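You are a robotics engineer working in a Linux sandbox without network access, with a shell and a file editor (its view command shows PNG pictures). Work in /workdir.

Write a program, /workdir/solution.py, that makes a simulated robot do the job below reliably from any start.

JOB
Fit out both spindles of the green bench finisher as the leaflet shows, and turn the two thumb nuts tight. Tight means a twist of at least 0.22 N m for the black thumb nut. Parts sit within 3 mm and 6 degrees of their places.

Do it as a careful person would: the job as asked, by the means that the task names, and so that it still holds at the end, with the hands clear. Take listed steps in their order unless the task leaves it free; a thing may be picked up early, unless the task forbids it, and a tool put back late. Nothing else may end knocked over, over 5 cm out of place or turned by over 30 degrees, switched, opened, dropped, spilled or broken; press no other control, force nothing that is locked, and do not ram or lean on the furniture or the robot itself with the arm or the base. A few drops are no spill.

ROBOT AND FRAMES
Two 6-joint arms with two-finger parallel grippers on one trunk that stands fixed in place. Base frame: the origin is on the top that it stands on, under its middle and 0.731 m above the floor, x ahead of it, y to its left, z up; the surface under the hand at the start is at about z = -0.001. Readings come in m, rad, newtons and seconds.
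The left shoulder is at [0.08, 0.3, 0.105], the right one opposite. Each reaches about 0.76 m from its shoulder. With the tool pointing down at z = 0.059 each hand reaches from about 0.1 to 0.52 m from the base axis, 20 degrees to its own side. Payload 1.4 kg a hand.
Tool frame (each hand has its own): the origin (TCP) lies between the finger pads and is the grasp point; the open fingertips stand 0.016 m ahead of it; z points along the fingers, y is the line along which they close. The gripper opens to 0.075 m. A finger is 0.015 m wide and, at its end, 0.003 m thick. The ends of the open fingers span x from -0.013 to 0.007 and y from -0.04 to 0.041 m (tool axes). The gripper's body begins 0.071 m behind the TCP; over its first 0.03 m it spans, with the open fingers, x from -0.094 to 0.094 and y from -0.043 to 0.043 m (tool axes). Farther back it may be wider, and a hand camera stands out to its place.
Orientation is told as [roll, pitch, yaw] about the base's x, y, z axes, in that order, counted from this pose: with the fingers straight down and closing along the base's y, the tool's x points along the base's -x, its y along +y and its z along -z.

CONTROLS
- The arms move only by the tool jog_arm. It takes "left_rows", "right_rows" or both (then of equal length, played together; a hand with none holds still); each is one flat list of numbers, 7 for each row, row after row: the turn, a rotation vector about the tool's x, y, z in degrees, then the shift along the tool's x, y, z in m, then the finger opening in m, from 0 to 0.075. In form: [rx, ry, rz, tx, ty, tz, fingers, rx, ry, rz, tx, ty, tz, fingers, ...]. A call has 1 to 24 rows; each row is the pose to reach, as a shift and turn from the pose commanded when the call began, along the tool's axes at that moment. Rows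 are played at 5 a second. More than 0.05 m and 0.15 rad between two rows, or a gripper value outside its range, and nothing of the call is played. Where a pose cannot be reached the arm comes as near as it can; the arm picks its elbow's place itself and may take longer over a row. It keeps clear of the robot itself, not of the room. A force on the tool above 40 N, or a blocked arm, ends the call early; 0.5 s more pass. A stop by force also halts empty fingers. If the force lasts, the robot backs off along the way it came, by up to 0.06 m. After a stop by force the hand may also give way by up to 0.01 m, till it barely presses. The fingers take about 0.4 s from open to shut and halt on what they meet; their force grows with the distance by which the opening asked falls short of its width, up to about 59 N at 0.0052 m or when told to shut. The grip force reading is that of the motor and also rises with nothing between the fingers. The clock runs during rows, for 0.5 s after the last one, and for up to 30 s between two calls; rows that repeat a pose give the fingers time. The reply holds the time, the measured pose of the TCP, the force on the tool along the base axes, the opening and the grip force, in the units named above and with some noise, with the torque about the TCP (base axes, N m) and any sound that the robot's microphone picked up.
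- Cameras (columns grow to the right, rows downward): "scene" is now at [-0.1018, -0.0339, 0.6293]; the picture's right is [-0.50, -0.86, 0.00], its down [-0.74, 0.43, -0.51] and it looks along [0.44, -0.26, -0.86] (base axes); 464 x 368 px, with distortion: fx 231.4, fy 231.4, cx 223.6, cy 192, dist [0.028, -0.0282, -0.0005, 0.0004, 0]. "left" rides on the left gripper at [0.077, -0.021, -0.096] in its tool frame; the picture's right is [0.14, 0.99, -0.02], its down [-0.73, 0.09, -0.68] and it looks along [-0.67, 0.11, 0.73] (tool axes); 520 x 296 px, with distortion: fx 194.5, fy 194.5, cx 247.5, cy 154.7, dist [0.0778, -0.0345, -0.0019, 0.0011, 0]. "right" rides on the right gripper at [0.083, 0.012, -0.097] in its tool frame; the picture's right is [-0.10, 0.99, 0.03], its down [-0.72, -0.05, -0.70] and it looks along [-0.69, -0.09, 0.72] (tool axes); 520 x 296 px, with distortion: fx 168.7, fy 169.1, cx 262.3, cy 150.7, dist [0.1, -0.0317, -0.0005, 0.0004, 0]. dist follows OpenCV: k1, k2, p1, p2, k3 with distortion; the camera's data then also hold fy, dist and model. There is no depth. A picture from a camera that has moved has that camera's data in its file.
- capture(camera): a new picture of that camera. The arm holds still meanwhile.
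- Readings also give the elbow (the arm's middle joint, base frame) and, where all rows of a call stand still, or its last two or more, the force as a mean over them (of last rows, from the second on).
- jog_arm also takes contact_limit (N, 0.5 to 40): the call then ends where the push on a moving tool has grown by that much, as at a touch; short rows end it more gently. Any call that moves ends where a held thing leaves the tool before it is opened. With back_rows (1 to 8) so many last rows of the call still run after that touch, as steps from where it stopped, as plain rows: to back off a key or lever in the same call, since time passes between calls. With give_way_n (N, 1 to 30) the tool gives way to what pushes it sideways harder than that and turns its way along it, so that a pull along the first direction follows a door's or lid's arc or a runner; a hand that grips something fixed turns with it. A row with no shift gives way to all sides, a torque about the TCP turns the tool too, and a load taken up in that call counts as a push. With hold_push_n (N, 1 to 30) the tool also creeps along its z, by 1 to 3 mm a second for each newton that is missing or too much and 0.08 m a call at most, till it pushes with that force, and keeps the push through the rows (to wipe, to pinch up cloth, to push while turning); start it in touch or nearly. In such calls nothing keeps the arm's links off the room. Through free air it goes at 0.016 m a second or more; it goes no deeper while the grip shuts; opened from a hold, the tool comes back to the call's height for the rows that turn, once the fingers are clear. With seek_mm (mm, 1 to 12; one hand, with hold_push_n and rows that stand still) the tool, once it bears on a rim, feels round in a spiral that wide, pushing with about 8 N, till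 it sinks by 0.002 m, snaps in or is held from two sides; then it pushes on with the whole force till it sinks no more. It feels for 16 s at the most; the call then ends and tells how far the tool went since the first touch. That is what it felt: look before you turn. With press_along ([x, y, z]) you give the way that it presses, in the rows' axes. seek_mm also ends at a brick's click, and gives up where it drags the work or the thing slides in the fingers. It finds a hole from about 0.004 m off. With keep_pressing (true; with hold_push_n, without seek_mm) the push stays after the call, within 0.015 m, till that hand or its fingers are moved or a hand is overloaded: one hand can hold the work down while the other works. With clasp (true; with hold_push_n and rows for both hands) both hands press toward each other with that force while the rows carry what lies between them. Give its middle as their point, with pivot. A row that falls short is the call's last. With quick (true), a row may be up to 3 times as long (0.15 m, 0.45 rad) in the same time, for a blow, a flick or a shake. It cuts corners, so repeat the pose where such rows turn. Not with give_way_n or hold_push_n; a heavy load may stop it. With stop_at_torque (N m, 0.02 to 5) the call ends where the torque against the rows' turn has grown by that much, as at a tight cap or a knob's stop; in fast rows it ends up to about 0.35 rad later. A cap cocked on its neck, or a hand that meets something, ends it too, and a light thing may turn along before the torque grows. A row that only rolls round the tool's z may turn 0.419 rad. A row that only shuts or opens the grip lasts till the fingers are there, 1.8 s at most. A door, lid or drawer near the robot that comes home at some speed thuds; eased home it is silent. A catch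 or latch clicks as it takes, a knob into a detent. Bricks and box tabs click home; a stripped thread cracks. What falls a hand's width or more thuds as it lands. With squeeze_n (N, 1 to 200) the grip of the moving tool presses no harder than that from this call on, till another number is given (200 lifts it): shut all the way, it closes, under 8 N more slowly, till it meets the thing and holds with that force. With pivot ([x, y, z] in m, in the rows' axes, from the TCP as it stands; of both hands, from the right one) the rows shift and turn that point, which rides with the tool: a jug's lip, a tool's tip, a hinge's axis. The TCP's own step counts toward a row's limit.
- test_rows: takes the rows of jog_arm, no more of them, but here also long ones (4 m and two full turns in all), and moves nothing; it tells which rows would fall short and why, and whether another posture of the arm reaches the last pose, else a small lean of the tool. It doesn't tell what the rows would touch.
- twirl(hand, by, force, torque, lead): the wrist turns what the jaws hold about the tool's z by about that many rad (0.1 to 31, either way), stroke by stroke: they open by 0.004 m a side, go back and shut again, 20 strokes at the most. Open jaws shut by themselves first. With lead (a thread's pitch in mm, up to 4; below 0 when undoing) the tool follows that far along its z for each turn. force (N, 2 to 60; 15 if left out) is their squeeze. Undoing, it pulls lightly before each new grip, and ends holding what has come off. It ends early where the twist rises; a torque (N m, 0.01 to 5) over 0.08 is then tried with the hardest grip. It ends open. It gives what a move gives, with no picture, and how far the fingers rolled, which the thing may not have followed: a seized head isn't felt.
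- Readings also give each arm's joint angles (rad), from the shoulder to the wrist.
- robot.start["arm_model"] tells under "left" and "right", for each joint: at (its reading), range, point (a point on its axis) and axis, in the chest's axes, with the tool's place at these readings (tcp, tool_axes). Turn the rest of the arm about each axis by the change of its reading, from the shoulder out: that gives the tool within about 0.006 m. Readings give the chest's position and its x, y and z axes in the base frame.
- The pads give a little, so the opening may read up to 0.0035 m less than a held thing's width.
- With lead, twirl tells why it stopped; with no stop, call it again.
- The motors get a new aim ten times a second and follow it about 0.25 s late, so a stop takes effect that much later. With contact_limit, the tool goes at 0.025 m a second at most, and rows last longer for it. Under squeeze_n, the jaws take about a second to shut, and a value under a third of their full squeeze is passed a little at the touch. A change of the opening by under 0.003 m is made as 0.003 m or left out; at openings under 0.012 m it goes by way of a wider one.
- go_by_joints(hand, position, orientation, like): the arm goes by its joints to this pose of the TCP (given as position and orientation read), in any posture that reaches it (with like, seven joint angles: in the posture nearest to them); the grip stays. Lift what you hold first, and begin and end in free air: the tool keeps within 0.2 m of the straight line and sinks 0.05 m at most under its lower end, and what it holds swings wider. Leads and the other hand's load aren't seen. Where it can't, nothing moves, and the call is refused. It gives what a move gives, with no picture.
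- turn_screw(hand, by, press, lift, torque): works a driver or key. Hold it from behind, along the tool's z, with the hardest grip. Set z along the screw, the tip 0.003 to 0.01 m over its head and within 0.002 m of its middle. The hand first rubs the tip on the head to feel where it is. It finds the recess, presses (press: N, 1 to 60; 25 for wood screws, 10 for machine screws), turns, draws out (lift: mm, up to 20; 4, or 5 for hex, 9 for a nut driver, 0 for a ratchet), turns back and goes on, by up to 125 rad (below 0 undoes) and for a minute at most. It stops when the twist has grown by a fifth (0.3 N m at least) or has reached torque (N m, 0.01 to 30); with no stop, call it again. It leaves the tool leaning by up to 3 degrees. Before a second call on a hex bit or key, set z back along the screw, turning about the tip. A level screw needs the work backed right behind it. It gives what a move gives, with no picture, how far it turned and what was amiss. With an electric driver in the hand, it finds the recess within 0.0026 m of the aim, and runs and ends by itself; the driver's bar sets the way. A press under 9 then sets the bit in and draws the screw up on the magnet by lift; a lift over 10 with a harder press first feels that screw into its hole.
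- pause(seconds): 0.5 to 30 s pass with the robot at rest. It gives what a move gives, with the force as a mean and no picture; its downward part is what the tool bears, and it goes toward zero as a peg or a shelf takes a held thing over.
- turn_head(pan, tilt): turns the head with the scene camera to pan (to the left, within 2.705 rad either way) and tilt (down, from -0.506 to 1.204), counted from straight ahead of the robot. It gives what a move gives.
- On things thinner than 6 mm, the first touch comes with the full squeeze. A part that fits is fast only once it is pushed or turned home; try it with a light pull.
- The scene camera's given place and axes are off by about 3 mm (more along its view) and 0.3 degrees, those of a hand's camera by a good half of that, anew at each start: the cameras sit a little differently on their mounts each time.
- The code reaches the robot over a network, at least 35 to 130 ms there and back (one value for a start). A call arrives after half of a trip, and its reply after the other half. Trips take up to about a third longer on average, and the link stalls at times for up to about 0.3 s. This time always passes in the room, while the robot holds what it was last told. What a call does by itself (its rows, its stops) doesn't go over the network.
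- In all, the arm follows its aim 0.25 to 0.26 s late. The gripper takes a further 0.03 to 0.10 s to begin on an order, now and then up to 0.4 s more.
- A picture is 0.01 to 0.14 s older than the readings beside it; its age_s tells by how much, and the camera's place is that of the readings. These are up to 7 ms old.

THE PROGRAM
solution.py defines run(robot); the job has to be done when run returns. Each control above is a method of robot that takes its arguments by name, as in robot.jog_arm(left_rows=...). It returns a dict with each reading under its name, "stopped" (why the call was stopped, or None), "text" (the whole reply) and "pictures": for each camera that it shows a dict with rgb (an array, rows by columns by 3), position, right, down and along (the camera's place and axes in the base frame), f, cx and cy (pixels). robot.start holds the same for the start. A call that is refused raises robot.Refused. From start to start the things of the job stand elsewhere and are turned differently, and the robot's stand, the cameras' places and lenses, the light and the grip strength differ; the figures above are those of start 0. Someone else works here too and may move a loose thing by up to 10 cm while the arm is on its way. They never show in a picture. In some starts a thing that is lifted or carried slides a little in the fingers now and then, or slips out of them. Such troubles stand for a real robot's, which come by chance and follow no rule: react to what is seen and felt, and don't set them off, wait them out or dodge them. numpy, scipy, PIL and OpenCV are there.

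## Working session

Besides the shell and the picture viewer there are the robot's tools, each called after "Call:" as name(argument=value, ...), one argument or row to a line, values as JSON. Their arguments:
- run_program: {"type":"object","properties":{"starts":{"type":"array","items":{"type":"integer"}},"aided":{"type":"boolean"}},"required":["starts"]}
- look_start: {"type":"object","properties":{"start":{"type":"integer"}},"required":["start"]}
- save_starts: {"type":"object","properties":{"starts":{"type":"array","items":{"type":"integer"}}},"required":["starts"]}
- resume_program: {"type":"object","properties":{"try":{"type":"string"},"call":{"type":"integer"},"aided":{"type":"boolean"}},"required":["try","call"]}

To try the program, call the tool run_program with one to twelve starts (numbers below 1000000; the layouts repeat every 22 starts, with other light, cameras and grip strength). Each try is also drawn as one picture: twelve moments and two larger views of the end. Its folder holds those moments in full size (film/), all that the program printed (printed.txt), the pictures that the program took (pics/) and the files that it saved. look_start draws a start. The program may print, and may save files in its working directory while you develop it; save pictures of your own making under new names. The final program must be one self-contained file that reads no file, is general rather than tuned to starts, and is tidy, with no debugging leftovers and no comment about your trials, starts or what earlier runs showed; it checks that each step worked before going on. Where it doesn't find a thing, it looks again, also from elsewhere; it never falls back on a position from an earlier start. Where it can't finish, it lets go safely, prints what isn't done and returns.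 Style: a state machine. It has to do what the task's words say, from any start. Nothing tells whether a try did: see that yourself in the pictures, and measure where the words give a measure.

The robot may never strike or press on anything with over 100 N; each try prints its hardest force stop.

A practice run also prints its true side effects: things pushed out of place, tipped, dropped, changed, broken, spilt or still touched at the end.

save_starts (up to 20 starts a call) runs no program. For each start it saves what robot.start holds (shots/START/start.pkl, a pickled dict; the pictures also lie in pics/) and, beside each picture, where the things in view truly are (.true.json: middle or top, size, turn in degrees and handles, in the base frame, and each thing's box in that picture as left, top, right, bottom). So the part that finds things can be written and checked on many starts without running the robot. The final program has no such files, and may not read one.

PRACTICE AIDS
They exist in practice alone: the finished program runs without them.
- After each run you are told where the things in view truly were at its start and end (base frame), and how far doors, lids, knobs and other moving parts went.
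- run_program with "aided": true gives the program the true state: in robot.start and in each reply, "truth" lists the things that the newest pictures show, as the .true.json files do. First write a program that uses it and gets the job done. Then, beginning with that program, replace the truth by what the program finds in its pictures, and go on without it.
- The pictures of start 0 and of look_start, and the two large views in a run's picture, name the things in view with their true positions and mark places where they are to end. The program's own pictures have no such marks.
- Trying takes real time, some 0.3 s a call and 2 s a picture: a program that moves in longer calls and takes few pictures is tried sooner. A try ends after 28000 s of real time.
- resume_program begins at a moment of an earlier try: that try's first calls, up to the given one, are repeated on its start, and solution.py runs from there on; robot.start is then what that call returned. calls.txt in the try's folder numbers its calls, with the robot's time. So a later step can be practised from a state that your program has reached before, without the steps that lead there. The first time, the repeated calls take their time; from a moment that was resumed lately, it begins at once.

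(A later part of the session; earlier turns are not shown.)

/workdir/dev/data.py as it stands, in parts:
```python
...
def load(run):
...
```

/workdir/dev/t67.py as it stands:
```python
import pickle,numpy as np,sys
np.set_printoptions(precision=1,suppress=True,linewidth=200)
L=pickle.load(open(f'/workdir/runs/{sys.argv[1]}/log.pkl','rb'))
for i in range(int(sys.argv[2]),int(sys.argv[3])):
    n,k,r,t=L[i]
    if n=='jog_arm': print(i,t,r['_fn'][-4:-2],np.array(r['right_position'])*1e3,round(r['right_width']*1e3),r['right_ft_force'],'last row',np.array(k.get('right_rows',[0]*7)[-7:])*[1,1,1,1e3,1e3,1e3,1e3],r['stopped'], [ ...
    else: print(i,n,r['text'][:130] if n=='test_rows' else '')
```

```bash
cd /workdir; python dev/t67.py 041_start4008 404 458 | cut -c1-170; python - <<'E'
import cv2,numpy as np
d='/workdir/runs/041_start4008/pics/'
import glob
fs=[f for f in sorted(glob.glob(d+'*.png')) if 408<=int(f.split('/')[-1][:3])<=475]
print(fs)
ims=[cv2.resize(cv2.imread(f),None,fx=1.3,fy=1.3) for f in fs]
for i,f in zip(ims,fs): cv2.putText(i,f[-13:],(5,15),0,.5,(0,255,255),1)
while len(ims)%2: ims.append(ims[0]*0)
cv2.imwrite('/workdir/v/a.png',np.vstack([np.hstack(ims[i:i+2]) for i in range(0,len(ims),2)]))
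E
```

```text
404 capture 
405 pick ['travel', 'follow'] [ 572.5 -567.4   81.6] 36 [0.2, -0.8, 2.2] last row [ -13.9  -35.9 -133.4  -94.7  264.5  129.    36.7] None ["right joints allow a turn abou
406 pick ['travel', 'follow'] [ 578.9 -566.8   59.9] 36 [0.4, 0.4, 2.6] last row [-0.7  0.6 -2.8  8.4  1.5 17.8 36.7] None ["right joints allow a turn about the tool's z 
407 capture 
408 pick ['pick', 'follow'] [ 608.5 -572.    30.9] 36 [-12.5, 5.9, -2.0] last row [ 1.8  1.2  2.1 -2.3 -2.8 37.6 36.7] None ["right joints allow a turn about the tool's z
409 pick ['settle', 'nudge'] [ 609.8 -571.8   27.7] 36 [-11.2, 4.4, -1.2] last row [-0.2  0.4 -0.1  1.4  1.8  4.3 36.7] None ["right joints allow a turn about the tool's 
410 pick ['settle', 'nudge'] [ 610.4 -569.4   22.8] 36 [-12.2, 7.2, -1.3] last row [-1.8  0.1  0.1  1.5  5.1  2.4 36.7] None ["right joints allow a turn about the tool's 
411 pick ['settle', 'nudge'] [ 608.6 -566.7   15.5] 36 [9.4, -6.4, 0.8] last row [  0.8  -3.3  -1.  -17.6  -0.2 -14.7  36.7] None ["right joints allow a turn about the to
412 pick ['settle', 'nudge'] [ 607.9 -568.7   14.9] 36 [10.5, -5.0, -0.1] last row [ 0.8 -1.2  0.3 -5.8 -8.8 -6.9 36.7] None ["right joints allow a turn about the tool's 
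413 pick ['settle', 'nudge'] [ 612.8 -571.3   29.4] 36 [10.9, -6.0, 0.5] last row [  0.5  -1.9  -0.5 -14.   -1.1  -8.3  36.7] None ["right joints allow a turn about the t
414 pick ['pick', 'follow'] [ 626.9 -572.8   12.4] 36 [-10.8, 5.5, -1.0] last row [-0.   6.   1.  37.3  4.2 45.1 36.7] None ["right joints allow a turn about the tool's z
415 pick ['settle', 'nudge'] [ 629.2 -574.9   12.8] 36 [-10.7, 5.8, -0.1] last row [-0.1  0.3  0.1  2.2 -0.3  3.2 36.7] None ["right joints allow a turn about the tool's 
416 pick ['settle', 'nudge'] [ 630.2 -573.3   10.5] 36 [6.0, -5.8, 8.1] last row [-0.7  2.8  0.6 18.6  3.7  8.5 36.7] None ["right joints allow a turn about the tool's z 
417 pick ['drive', 'pick'] [ 630.2 -572.6   10.8] 21 [-4.0, 1.0, 5.1] last row [0. 0. 0. 0. 0. 0. 0.] None ["right joints allow a turn about the tool's z of: [2.269, -1.7
418 pick ['back_out', 'follow'] [ 579.2 -564.1   48.3] 21 [9.1, -4.8, 1.2] last row [ -0.   -6.5  -2.8 -24.2  -4.1 -93.7   0. ] None ["right joints allow a turn about the
419 set_down ['travel', 'follow'] [ 455.5 -515.9   61.1] 21 [5.8, -2.5, 0.8] last row [  0.2  -0.5   0.6  94.4  32.3 -89.1   0. ] None ["right joints allow a turn about t
420 set_down ['travel', 'follow'] [ 406.9 -496.8   76.1] 21 [5.2, -2.4, -0.1] last row [ -1.2   1.9   0.4  39.8  19.6 -45.9   0. ] None ["right joints allow a turn about 
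421 test_rows every row is in reach
422 set_down ['set_down', 'follow'] [ 406.8 -496.9   10. ] 21 [1.0, 1.0, 2.8] last row [ 0.1 -0.3  1.8 45.7 -6.9 64.7  0. ] None ["right joints allow a turn about the too
423 test_rows every row is in reach
424 set_down ['set_down', 'let_go'] [ 407.3 -496.6   10.4] 36 [0.7, 1.0, 3.2] last row [ 0.   0.   0.   0.   0.   0.  36.7] None ["right joints allow a turn about the too
425 test_rows every row is in reach
426 set_down ['back_out', 'follow'] [ 407.7 -499.5   80. ] 36 [1.5, 0.4, -4.2] last row [  2.5  -0.8  -2.5 -59.2  -1.1 -69.1  36.7] None ["right joints allow a turn about
427 pick ['travel', 'follow'] [ 389.  -465.1   86.4] 75 [-2.9, 5.5, -2.5] last row [  9.3  23.8 106.7  18.7  34.5  -9.3  75. ] None ["right joints allow a turn about the 
428 pick ['travel', 'follow'] [ 407.9 -495.    80.8] 75 [-3.2, 5.7, -1.5] last row [  6.    1.2  48.4 -23.1  25.8   9.   75. ] None ["right joints allow a turn about the 
429 capture 
430 pick ['pick', 'follow'] [ 406.1 -493.7   35.4] 45 [0.5, -0.4, 2.5] last row [ -0.6   0.3  -2.2 -22.2   3.6  47.7  44.7] None ["right joints allow a turn about the too
431 pick ['settle', 'nudge'] [ 407.2 -495.3   35.7] 45 [-3.4, 5.5, 0.6] last row [-1.4  0.6 -0.7  6.9  8.2 -6.5 44.7] None ["right joints allow a turn about the tool's z 
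432 pick ['settle', 'nudge'] [ 408.4 -495.8   35.8] 45 [-1.3, 3.1, 1.0] last row [-0.   0.   1.6 -0.   1.2  0.  44.7] None ["right joints allow a turn about the tool's z 
433 pick ['pick', 'follow'] [ 407.  -495.9   11.7] 45 [0.7, 0.0, 3.6] last row [  0.6  -2.5   0.7 -23.5  -4.6  29.9  44.7] None ["right joints allow a turn about the tool
434 pick ['drive', 'pick'] [ 407.4 -496.3   11.7] 21 [0.9, -0.4, 3.5] last row [0. 0. 0. 0. 0. 0. 0.] None ["right joints allow a turn about the tool's z of: [0.0, -4.189
435 pick ['back_out', 'follow'] [ 408.1 -494.1   78.8] 21 [0.9, 0.4, -3.2] last row [ -1.1   0.6  -2.9  40.4  -9.8 -83.8   0. ] None ["right joints allow a turn about the
436 carry ['travel', 'follow'] [ 389.4 -343.4  239.5] 21 [-3.8, -0.4, -4.0] last row [ -10.5  -14.1 -133.1   95.6 -151.4 -110.6    0. ] None ["right joints allow a turn a
437 carry ['travel', 'follow'] [ 409.6 -241.9  217.8] 21 [0.3, -0.5, 2.4] last row [  -1.8   29.7 -161.2   33.   100.6   35.3    0. ] None ["right joints allow a turn abo
438 carry ['travel', 'follow'] [ 414.5 -241.1  208.9] 21 [0.4, -0.4, 1.9] last row [-2.8  1.6 -4.9 -3.3 -3.8 10.5  0. ] None ["right joints allow a turn about the tool's 
439 capture 
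440 thread ['settle', 'nudge'] [ 411.  -235.1  204.8] 21 [4.5, 1.8, 3.6] last row [  1.8   1.    2.5  -5.1   4.2 -10.3   0. ] None ["right joints allow a turn about the t
441 thread ['settle', 'nudge'] [ 410.1 -233.4  204.3] 21 [4.3, 2.3, 2.5] last row [ 0.2  0.  -0.3 -1.9 -0.1 -1.1  0. ] None ["right joints allow a turn about the tool's z
442 thread ['take_aim', 'nudge'] [ 407.7 -233.2  203.3] 21 [3.6, 1.5, 0.8] last row [-1.4 -2.8 -1.  -9.2  6.6  1.8  0. ] None ["right joints allow a turn about the tool's
443 thread ['take_aim', 'nudge'] [ 408.  -233.   203.3] 21 [3.9, 1.8, 1.5] last row [ 1.1  2.5  0.8  8.  -5.  -2.1  0. ] None ["right joints allow a turn about the tool's
444 thread ['take_aim', 'nudge'] [ 408.1 -233.   203.3] 21 [3.9, 1.8, 2.5] last row [ 0.2  0.3  0.1  1.  -0.8 -0.2  0. ] None ["right joints allow a turn about the tool's
445 thread ['take_aim', 'nudge'] [ 408.7 -233.8  203.9] 21 [5.9, 2.7, 3.1] last row [ 0.   0.2  0.   0.7 -0.2 -0.2  0. ] None ["right joints allow a turn about the tool's
446 thread ['take_aim', 'nudge'] [ 408.7 -233.8  203.9] 21 [5.0, 2.9, 3.1] last row [ 0.1  0.   0.   0.1 -0.3 -0.   0. ] None ["right joints allow a turn about the tool's
447 thread ['take_aim', 'nudge'] [ 409.  -233.7  204. ] 21 [4.8, 2.3, 2.1] last row [ 0.1  0.   0.   0.1 -0.3 -0.   0. ] None ["right joints allow a turn about the tool's
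448 thread ['dip', 'follow'] [ 412.5 -231.2  192.8] 21 [-0.1, -0.6, 2.9] last row [-4.1 -1.5 -2.  -9.2 -8.3 25.   0. ] None ["right joints allow a turn about the tool's z
449 thread ['lower', 'follow'] [ 409.4 -234.2  178. ] 21 [4.7, 3.9, 2.5] last row [ 4.6 -0.8  1.2 -5.2  6.6  3.2  0. ] None ["right joints allow a turn about the tool's z
450 slide_down ['lower', 'follow'] [ 408.5 -234.2  145.9] 21 [4.3, 4.4, 2.6] last row [  0.1   0.    2.  -11.9   0.   28.5   0. ] None ["right joints allow a turn about t
451 slide_down ['lower', 'follow'] [ 410.6 -232.5  144.5] 21 [0.3, 0.9, 4.9] last row [-2.1 -0.8 -2.9 -6.5 -3.2 16.3  0. ] None ["right joints allow a turn about the tool
452 slide_down ['slide_down', 'let_go'] [ 409.6 -232.9  142.7] 37 [-0.4, 0.8, 2.3] last row [ 0.   0.   0.   0.   0.   0.  36.7] None ["right joints allow a turn about th
453 slide_down ['back_out', 'follow'] [ 409.2 -233.7  210.9] 37 [-4.7, -3.2, -4.1] last row [ -0.7  -0.3  -0.3  27.8   7.9 -70.6  36.7] None ["right joints allow a turn a
454 verify ['travel', 'follow'] [ 414.9 -240.7  210.3] 37 [-4.4, -1.0, -2.5] last row [ 2.4  0.9  1.1 12.5 -8.1  2.7 36.7] None ["right joints allow a turn about the tool
455 capture 
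456 pick ['travel', 'follow'] [496.7 -79.9 110.2] 75 [-8.7, -6.8, -4.6] last row [   6.6  -13.6  131.5  -86.1 -177.3   69.5   75. ] None ["right joints allow a turn about
457 pick ['travel', 'follow'] [510.7 -51.1  81.7] 75 [-8.3, -6.2, -2.8] last row [ 0.5 -0.2 19.9 -5.9 32.5 29.2 75. ] None ["right joints allow a turn about the tool's z 
['/workdir/runs/041_start4008/pics/409_right.png', '/workdir/runs/041_start4008/pics/415_right.png', '/workdir/runs/041_start4008/pics/435_right.png', '/workdir/runs/041_start4008/pics/445_right.png', '/workdir/runs/041_start4008/pics/448_right.png', '/workdir/runs/041_start4008/pics/471_right.png']
```

View /workdir/v/a.png

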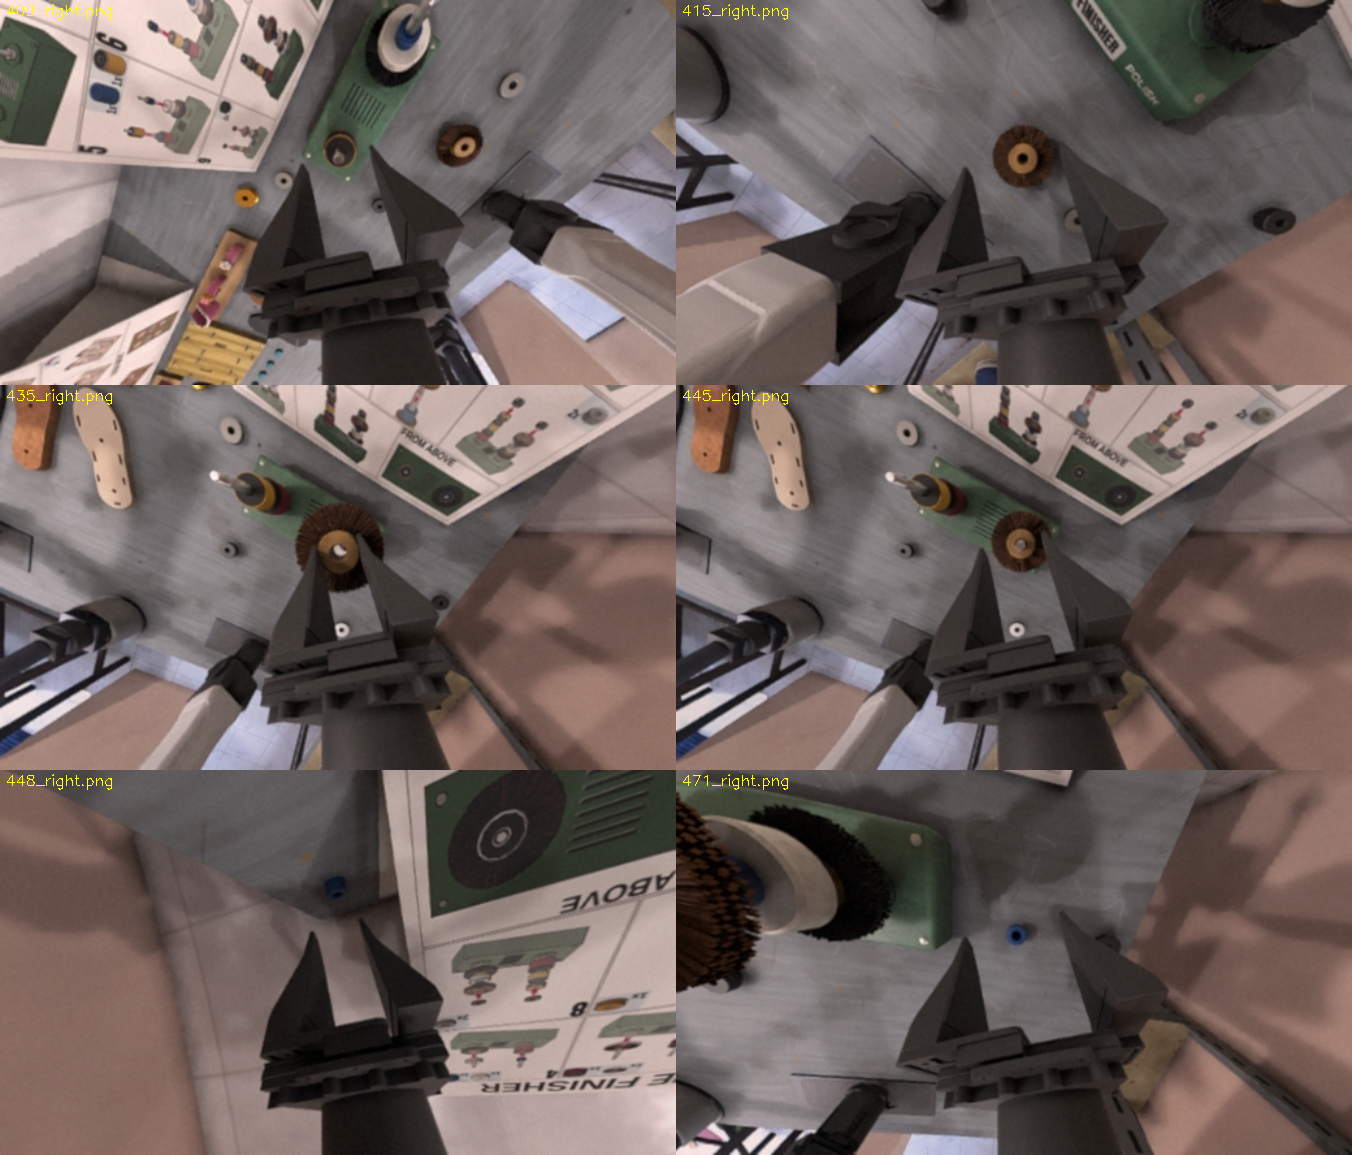

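```bash
cd /workdir; python - <<'E'
import cv2,numpy as np,pickle
L=pickle.load(open('/workdir/runs/041_start4008/log.pkl','rb'))
ims=[]
for i in (407,429,439,455):
    im=L[i][2]['pictures']['right']['rgb'][...,::-1]
    im=cv2.resize(im[50:200,170:350],None,fx=4,fy=4,interpolation=cv2.INTER_CUBIC)
    im=(255*(im/255.)**.7).astype(np.uint8)
    cv2.putText(im,str(i),(5,15),0,.5,(0,255,255),1);ims.append(im)
cv2.imwrite('/workdir/v/a.png',np.vstack([np.hstack(ims[i:i+2]) for i in range(0,len(ims),2)]))
E
```

```text
(no output)
```

View /workdir/v/a.png

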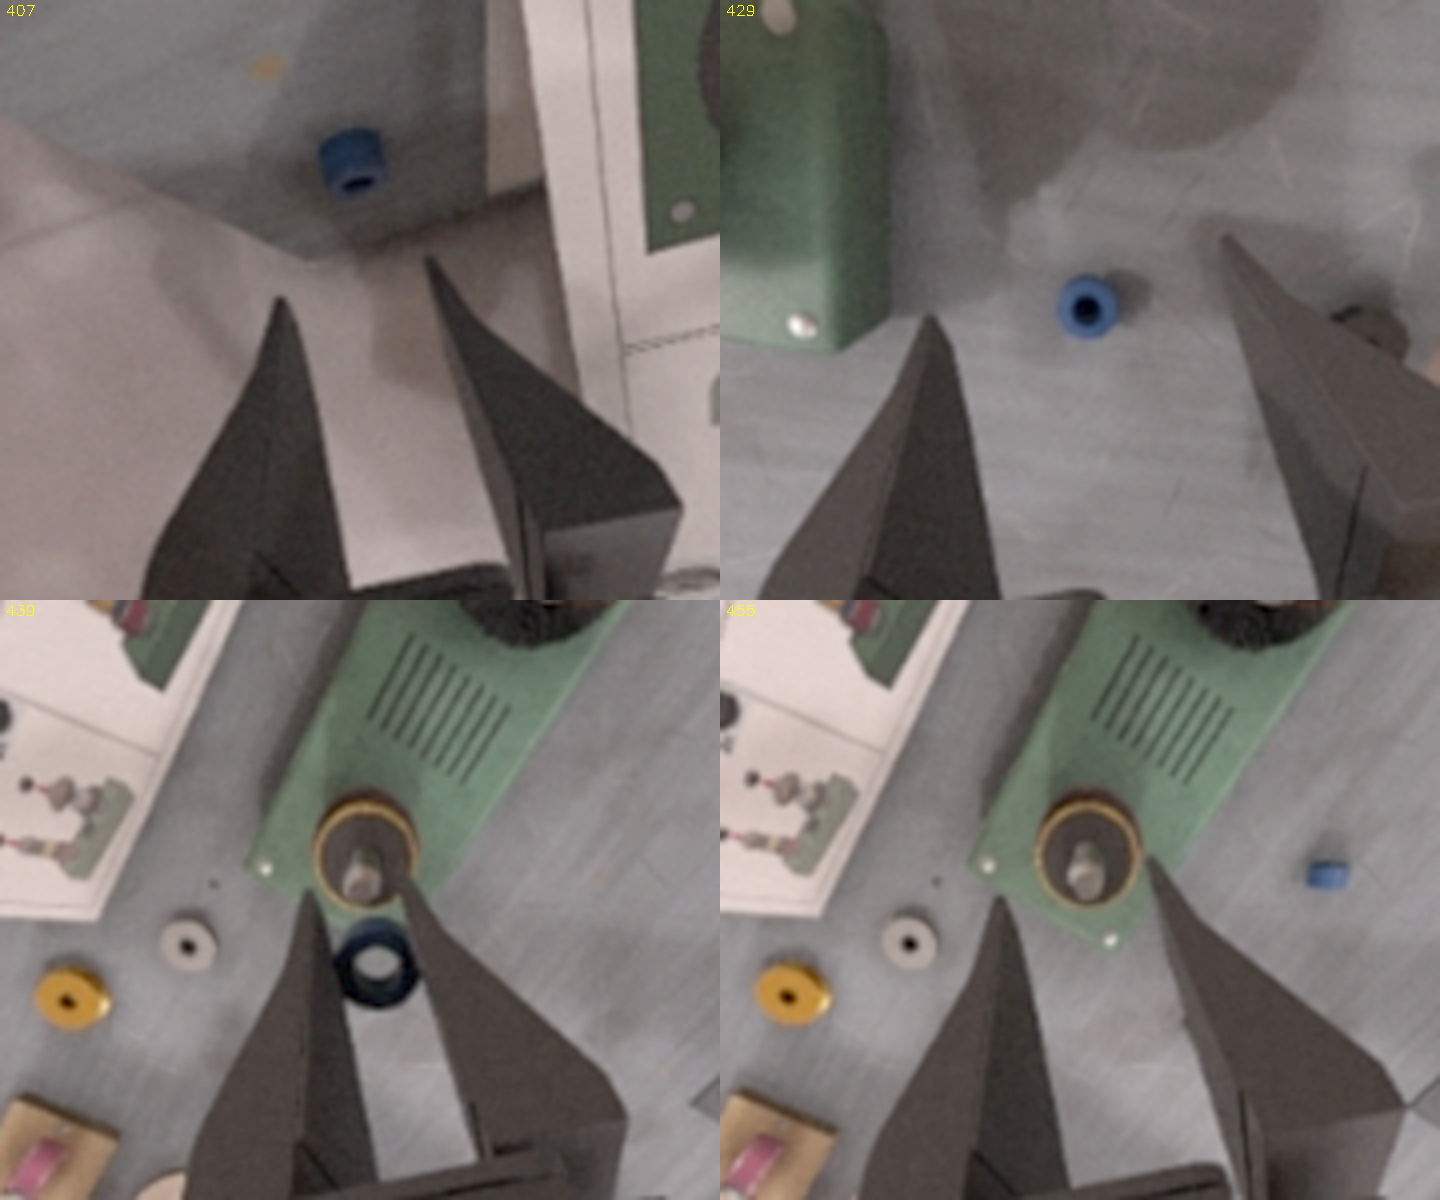

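```bash
cd /workdir; cat src/b_parts.py
```

```text
def trace(view, points, normals, tangents, reach):
    """Where the sharpest edge lies along each normal, and how clearly it runs along the tangent (0 to 1)."""
    steps = np.linspace(-reach, reach, 17)
    colours = view.sample(points[:, None] + normals[:, None] * steps[:, None])
    slope = norm(ndimage.gaussian_filter1d(colours, 1.2, axis=1, order=1, mode="nearest"), axis=2)
    rows, peak = np.arange(len(points)), slope[:, 1:-1].argmax(axis=1) + 1
    before, at, after = (slope[rows, peak + k] for k in (-1, 0, 1))
    offset = steps[peak] + reach / 8 * np.clip(0.5 * (after - before) / np.maximum(2 * at - before - after, 1e-6), -1, 1)
    edge, step = points + normals * offset[:, None], 0.7 * view.grain(points[0])
    near = view.sample(edge + step * np.array([normals, -normals, tangents, -tangents]))
    across, along = np.sum((near[::2] - near[1::2]) ** 2, axis=2)
    noise = 0.08 * (near.mean(axis=(0, 2)) + 20)
    return offset, view.shows(edge) * np.maximum(across - along, 0) / (across + along + noise ** 2)


def fit_outline(view, points, normals, rounds=(2.5, 1.5)):
    """The level shift that lays an outline on the picture's edges, and how well each point then fits."""
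    shift, grain = np.zeros(3), view.grain(points[0])
    terms = np.column_stack([normals[:, :2], np.ones(len(points))])
    for reach in rounds:
        offset, distinct = trace(view, points + shift, normals, np.cross(UP, normals), reach * max(grain, 0.0012))
        step = np.zeros(3)
        for width in (2.0, 1.0, 0.6, 0.4, 0.4):
            weight = distinct / (1 + ((terms @ step - offset) / (width * grain)) ** 2)
            step = np.linalg.solve(terms.T * weight @ terms + np.diag([0.1, 0.1, 2.0]), terms.T * weight @ offset)
        shift[:2] += step[:2]
    step[2] = np.clip(step[2], -0.4 * grain, 0.4 * grain)
    return shift, distinct * np.exp(-((terms @ step - offset) / (0.4 * grain + 0.0005)) ** 2)


def fit_rings(view, centre, radii, rounds=(2.5, 1.5)):
    """The middle of concentric level circles near `centre`, and how well each circle shows."""
    normals = np.tile(spokes(40), (len(radii), 1))
    points = centre + normals * np.repeat(radii, 40)[:, None]
    shift, fit = fit_outline(view, points, normals, rounds)
    shown = view.shows(points + shift).reshape(-1, 40).sum(axis=1)
    return centre + shift, fit.reshape(-1, 40).sum(axis=1) / np.maximum(shown, 20)


def tone(colours):
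    """Colours as brightness, red against green, and yellow against blue, on a log scale."""
    return np.log(colours + 12.0) @ np.array([[1 / 3, 1, 0.5], [1 / 3, -1, 0.5], [1 / 3, 0, -1]], np.float32)


# ---------------------------------------------------------------- the parts

# Sizes in m, before the common scale of the set. `face` is the radius of the top face that shows round the
# hole, `grip` the radius and `wall` the height of what the fingers can hold, `tread` the width of the outer rim.
# The tones are counted from the tone of the table round the part: of the top face and of the side (or the
# bristles), each as (lowest, highest), and of the rim where it faces up. A `squeeze` in N may narrow it by `give`.
Kind = namedtuple("Kind", "name radius height hole face grip wall tread top side rim squeeze give", defaults=[35, 0.0055])
WOOD = ((-0.05, 0.2, 0.35), (0.45, 0.42, 0.68))
RUBBER = ((-0.65, 0.02, 0.02), (-0.1, 0.12, 0.18))
FLANGE = Kind("flange", 0.019, 0.010, 0.0062, 0.019, 0.019, 0.010, 0.010,
              ((-0.12, 0.0, 0.02), (0.55, 0.12, 0.2)), ((-0.5, -0.02, 0.0), (0.3, 0.1, 0.15)), (0.05, 0.06, 0.1))
SPACER = Kind("spacer", 0.0125, 0.015, 0.0062, 0.0125, 0.0125, 0.015, 0.015,
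              ((-0.4, -0.45, -0.8), (0.3, -0.08, -0.27)), ((-1.4, -0.6, -0.9), (0.1, -0.05, -0.15)), (-0.25, -0.35, -0.6))
RED_DRUM = Kind("red drum", 0.026, 0.032, 0.0062, 0.025, 0.026, 0.032, 0.032,
                RUBBER, ((-1.4, 0.25, 0.1), (-0.1, 0.9, 0.6)), (-0.25, 0.85, 0.4), 18, 0.012)
YELLOW_DRUM = Kind("yellow drum", 0.021, 0.028, 0.0062, 0.0195, 0.021, 0.028, 0.028,
                   RUBBER, ((-0.9, 0.1, 0.4), (0.3, 0.35, 1.4)), (-0.2, 0.25, 1.25), 18, 0.012)
BRASS_DISC = Kind("brass disc", 0.0215, 0.016, 0.0062, 0.0215, 0.0215, 0.016, 0.016,
                  ((-0.7, 0.05, 0.6), (0.5, 0.4, 1.7)), ((-1.2, 0.12, 0.6), (0.3, 0.38, 1.7)), (-0.7, 0.3, 1.05))
BLACK_BRUSH = Kind("black brush", 0.040, 0.036, 0.0062, 0.018, 0.018, 0.013, 0.014,
                   WOOD, ((-1.6, 0.0, -0.02), (-0.5, 0.13, 0.12)), (-1.1, 0.06, 0.05))
BROWN_BRUSH = Kind("brown brush", 0.040, 0.036, 0.0062, 0.018, 0.018, 0.013, 0.014,
                   WOOD, ((-1.2, 0.25, 0.3), (-0.3, 0.47, 0.55)), (-0.75, 0.33, 0.33))
MOP = Kind("mop", 0.027, 0.020, 0.0062, 0.027, 0.027, 0.020, 0.020,
           ((0.4, 0.02, 0.0), (1.1, 0.11, 0.16)), ((-0.3, 0.0, 0.0), (1.0, 0.11, 0.2)), (0.6, 0.07, 0.12), 12, 0.012)
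NUT = Kind("thumb nut", 0.017, 0.018, 0.005, 0.017, 0.017, 0.018, 0.012,
           ((-1.0, 0.0, -0.03), (-0.2, 0.11, 0.1)), ((-1.7, -0.06, -0.06), (-0.45, 0.07, 0.08)), (-0.78, 0.06, 0.06))
KINDS = (FLANGE, SPACER, RED_DRUM, YELLOW_DRUM, BRASS_DISC, BLACK_BRUSH, BROWN_BRUSH, MOP, NUT)
GREY = (FLANGE, BLACK_BRUSH, NUT)

# The leaflet's steps: a part and its spindle (0 is the left one, for sanding; 1 the right one, for polishing).
SIDES = ("left", "right")
STEPS = ((FLANGE, 0), (FLANGE, 1), (BLACK_BRUSH, 1), (RED_DRUM, 0), (MOP, 1), (SPACER, 0), (SPACER, 1),
         (YELLOW_DRUM, 0), (BROWN_BRUSH, 1), (SPACER, 0), (BRASS_DISC, 0), (FLANGE, 0), (FLANGE, 1),
         (NUT, 0), (NUT, 1))

CELL = 0.002
PLAN = lattice(np.arange(-0.02, 0.72, CELL), np.arange(-0.84, 0.44, CELL), [0.0])


def area_round(place, radius):
    return norm((PLAN - place)[..., :2], axis=2) < radius


def tone_at(view, points):
    """The middle tone at those points that a view shows, counted from the table's."""
    shown = view.shows(points)
    return np.median(tone(view.sample(points[shown])), axis=0) - view.table_tone if shown.sum() > 2 else np.full(3, np.nan)


def tone_misfit(seen, bounds):
    return np.nansum(((seen - np.clip(seen, *bounds)) / [0.25, 0.1, 0.15]) ** 2)


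def face_tone(view, top, kind, scale):
    return tone_at(view, top + spokes(32) * (kind.hole + kind.face) / 2 * scale)


def tone_match(view, top, kind, scale):
    """How well the colours round `top` suit a kind of part, from 0 to 1."""
    ways = spokes(32)
    around = tone_at(view, top + (ways * (kind.radius + 0.012) - UP * kind.height / 2) * scale)
    light = np.clip(np.nan_to_num(around), -0.6, 0.3) * [1, 0, 0]
    misfit = tone_misfit(face_tone(view, top, kind, scale) - light, kind.top)
    if kind.grip < kind.radius:
        misfit += tone_misfit(tone_at(view, top + (ways * 0.77 * kind.radius - UP * kind.wall) * scale) - light, kind.side)
    else:
        rim = top + ways[np.argsort(ways @ (top - view.position))[:10]] * (kind.radius - 0.0008) * scale
        sight = view.position - rim[0]
        wall_pixels = kind.height * (sight @ unit(rim[0] - top)) / sight[2] / view.grain(top)
        wall = [tone_at(view, rim - UP * share * kind.height * scale) - light for share in (0.0, 0.4)]
        misfit += np.clip(wall_pixels / 4, 0.05, 1) * min(12, *(tone_misfit(seen, kind.side) for seen in wall))
    return np.exp(-0.5 * misfit)


def ring_finder(view, grid, usable):
    """A function that scores, for a radius, how well a ring of edges runs round each point of a level grid."""
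    cell = norm(grid[1, 0] - grid[0, 0])
    flat = cv2.GaussianBlur(np.log(view.sample(grid) + 15), (0, 0), 0.8)
    across, along = cv2.Sobel(flat, -1, 1, 0) / 8, cv2.Sobel(flat, -1, 0, 1) / 8
    a, b, c = (across * across).mean(axis=2), (along * along).mean(axis=2), (across * along).mean(axis=2)
    straight, slanted = (usable * field / (a + b + 0.02 ** 2) for field in (a - b, 2 * c))

    def ring(radius):
        radius = radius / cell
        y, x = np.mgrid[-int(radius + 3):int(radius + 4), -int(radius + 3):int(radius + 4)]
        weight = np.exp(-0.5 * ((np.hypot(x, y) - radius) / 0.7) ** 2)
        kernel = weight / weight.sum() * np.exp(2j * np.arctan2(y, x))
        return cv2.filter2D(straight, -1, kernel.real.copy()) + cv2.filter2D(slanted, -1, kernel.imag.copy())

    return ring


def ring_candidates(view, grid, usable, scale):
    """Places on a level grid that have two concentric rings of edges round them."""
    ring = ring_finder(view, grid, usable)
    hole = np.maximum(ring(0.0048 * scale), ring(0.0063 * scale))
    rim = np.max([ring(radius * scale) for radius in np.arange(0.0125, 0.03, 0.0015)], axis=0)
    score = np.maximum(hole, 0) * rim * usable
    return grid[(score == ndimage.maximum_filter(score, 13)) & (score > 0.12)]


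def find_close(view, top, kind, scale, reach, rises):
    """Finds a part's top face near `top` in a close view, at one of some levels; returns its middle and a score."""
    steps = np.arange(-1, 1, 0.0006 / (kind.face * scale + reach + 0.003)) * (kind.face * scale + reach + 0.003)
    grid = top + lattice(steps, steps, [0.0])
    ring, near = ring_finder(view, grid, view.shows(grid)), norm(grid - top, axis=2) < reach
    best = (top, -1.0)
    for rise in rises:
        zoom = scale * (view.position[2] - top[2]) / (view.position[2] - top[2] - rise)
        score = near * (0.35 * ring(kind.hole * zoom) + 0.65 * ring(kind.face * zoom)) - 5 * abs(rise)
        if score.max() > best[1]:
            peak = tuple(slice(max(k - 1, 0), k + 2) for k in np.unravel_index(score.argmax(), score.shape))
            weight = np.maximum(score[peak] - 0.7 * score.max(), 1e-9)
            best = view.slide(np.tensordot(weight, grid[peak]) / weight.sum(), top[2] + rise), score.max()
    return best


def judge(view, point, table, scale):
    """For each kind of part that may lie on the line of sight through `point`: its score and its top's middle."""
    verdicts = {}
    for kind in KINDS:
        top = view.slide(point, table + kind.height * scale)
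        if tone_match(view, top, kind, scale) > 0.05:
            top, (hole, face) = fit_rings(view, top, np.array([kind.hole, kind.face]) * scale)
            verdicts[kind] = (hole ** 0.35 * face ** 0.65 * tone_match(view, top, kind, scale), top)
    return verdicts


def tread_outline(view, centres, yaws, kind, scale, share=1.0):
    """Points round the treads of parts on their rims, whose axes point toward `yaws`: six for each side."""
    square = spokes(24) @ rot(2, 5 * np.pi / 24)
    across, along, _ = share * square.T / np.abs(square).max(axis=1)
    local = np.column_stack([across * kind.radius, np.sqrt(1 - across ** 2) * kind.radius, along * kind.tread / 2])
    axes = rot(2, yaws)[..., 0]
    aside = unit(np.cross(axes, view.position - centres))
    return centres[..., None, :] + scale * local @ np.stack([aside, np.cross(aside, axes), axes], axis=-2)


def find_on_rim(view, area, kind, table, scale):
    """Where in an area of the PLAN a part of this kind most likely stands on its rim: a score, its middle and its yaw.

    The tread's outline is fitted to the clearest blobs of its tone. Grey treads are told from shadows by their hue.
    """
    grid = PLAN + UP * (table + kind.radius * scale)
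    contrast = np.multiply(kind.rim, [0.01 if kind in GREY else 1, 1, 1])
    bounds = kind.rim + np.outer([-1, 1], [0.3, 0.03, 0.06] + np.abs(kind.rim) * [0.1, 0.4, 0.4])
    like = cv2.GaussianBlur(tone(view.rgb) @ unit(contrast), (0, 0), 0.6)
    slope = np.dstack(np.gradient(like)[::-1])
    slope *= view.free[..., None] / np.hypot(norm(slope, axis=2, keepdims=True), 0.06 * norm(contrast) + 0.015)
    plan = view.read(like, grid + UP * 0.7 * kind.radius, interpolation=cv2.INTER_LINEAR, borderMode=cv2.BORDER_REPLICATE)
    blob = -ndimage.gaussian_laplace(plan, 0.4 * np.sqrt(kind.radius * kind.tread) / CELL)
    peaks = (blob == ndimage.maximum_filter(blob, 7)) & area & view.shows(grid) & (unit(view.position - grid)[..., 2] > 0.6)
    trials = lattice(*[np.arange(-0.009, 0.0091, 0.0012)] * 2, np.arange(0, np.pi, 0.13)).reshape(-1, 3)
    found = [(0.0, grid[0, 0], 0.0)]
    for peak in grid[peaks][np.argsort(-blob[peaks])[:12]]:
        outlines = tread_outline(view, peak + trials * [1, 1, 0], trials[:, 2], kind, scale)
        pixels = view.project(outlines)
        tangents = unit(np.roll(pixels, 1, axis=1) - np.roll(pixels, -1, axis=1))
        rise = (view.read(slope, outlines, interpolation=cv2.INTER_LINEAR) @ [1, 1j]) * (tangents @ [1, -1j])
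        sides = np.maximum(rise.imag - 0.5 * np.abs(rise.real), -0.2).reshape(-1, 4, 6).mean(axis=2)
        fit = 0.7 * sides.mean(axis=1) + 0.3 * sides.min(axis=1)
        centre, yaw = peak + trials[fit.argmax()] * [1, 1, 0], trials[fit.argmax(), 2]
        seen = tone_at(view, tread_outline(view, centre, yaw, kind, scale, 0.5))
        found.append((fit.max() * np.exp(-0.5 * tone_misfit(seen, bounds)), centre, yaw))
    return max(found, key=lambda one: one[0])
```

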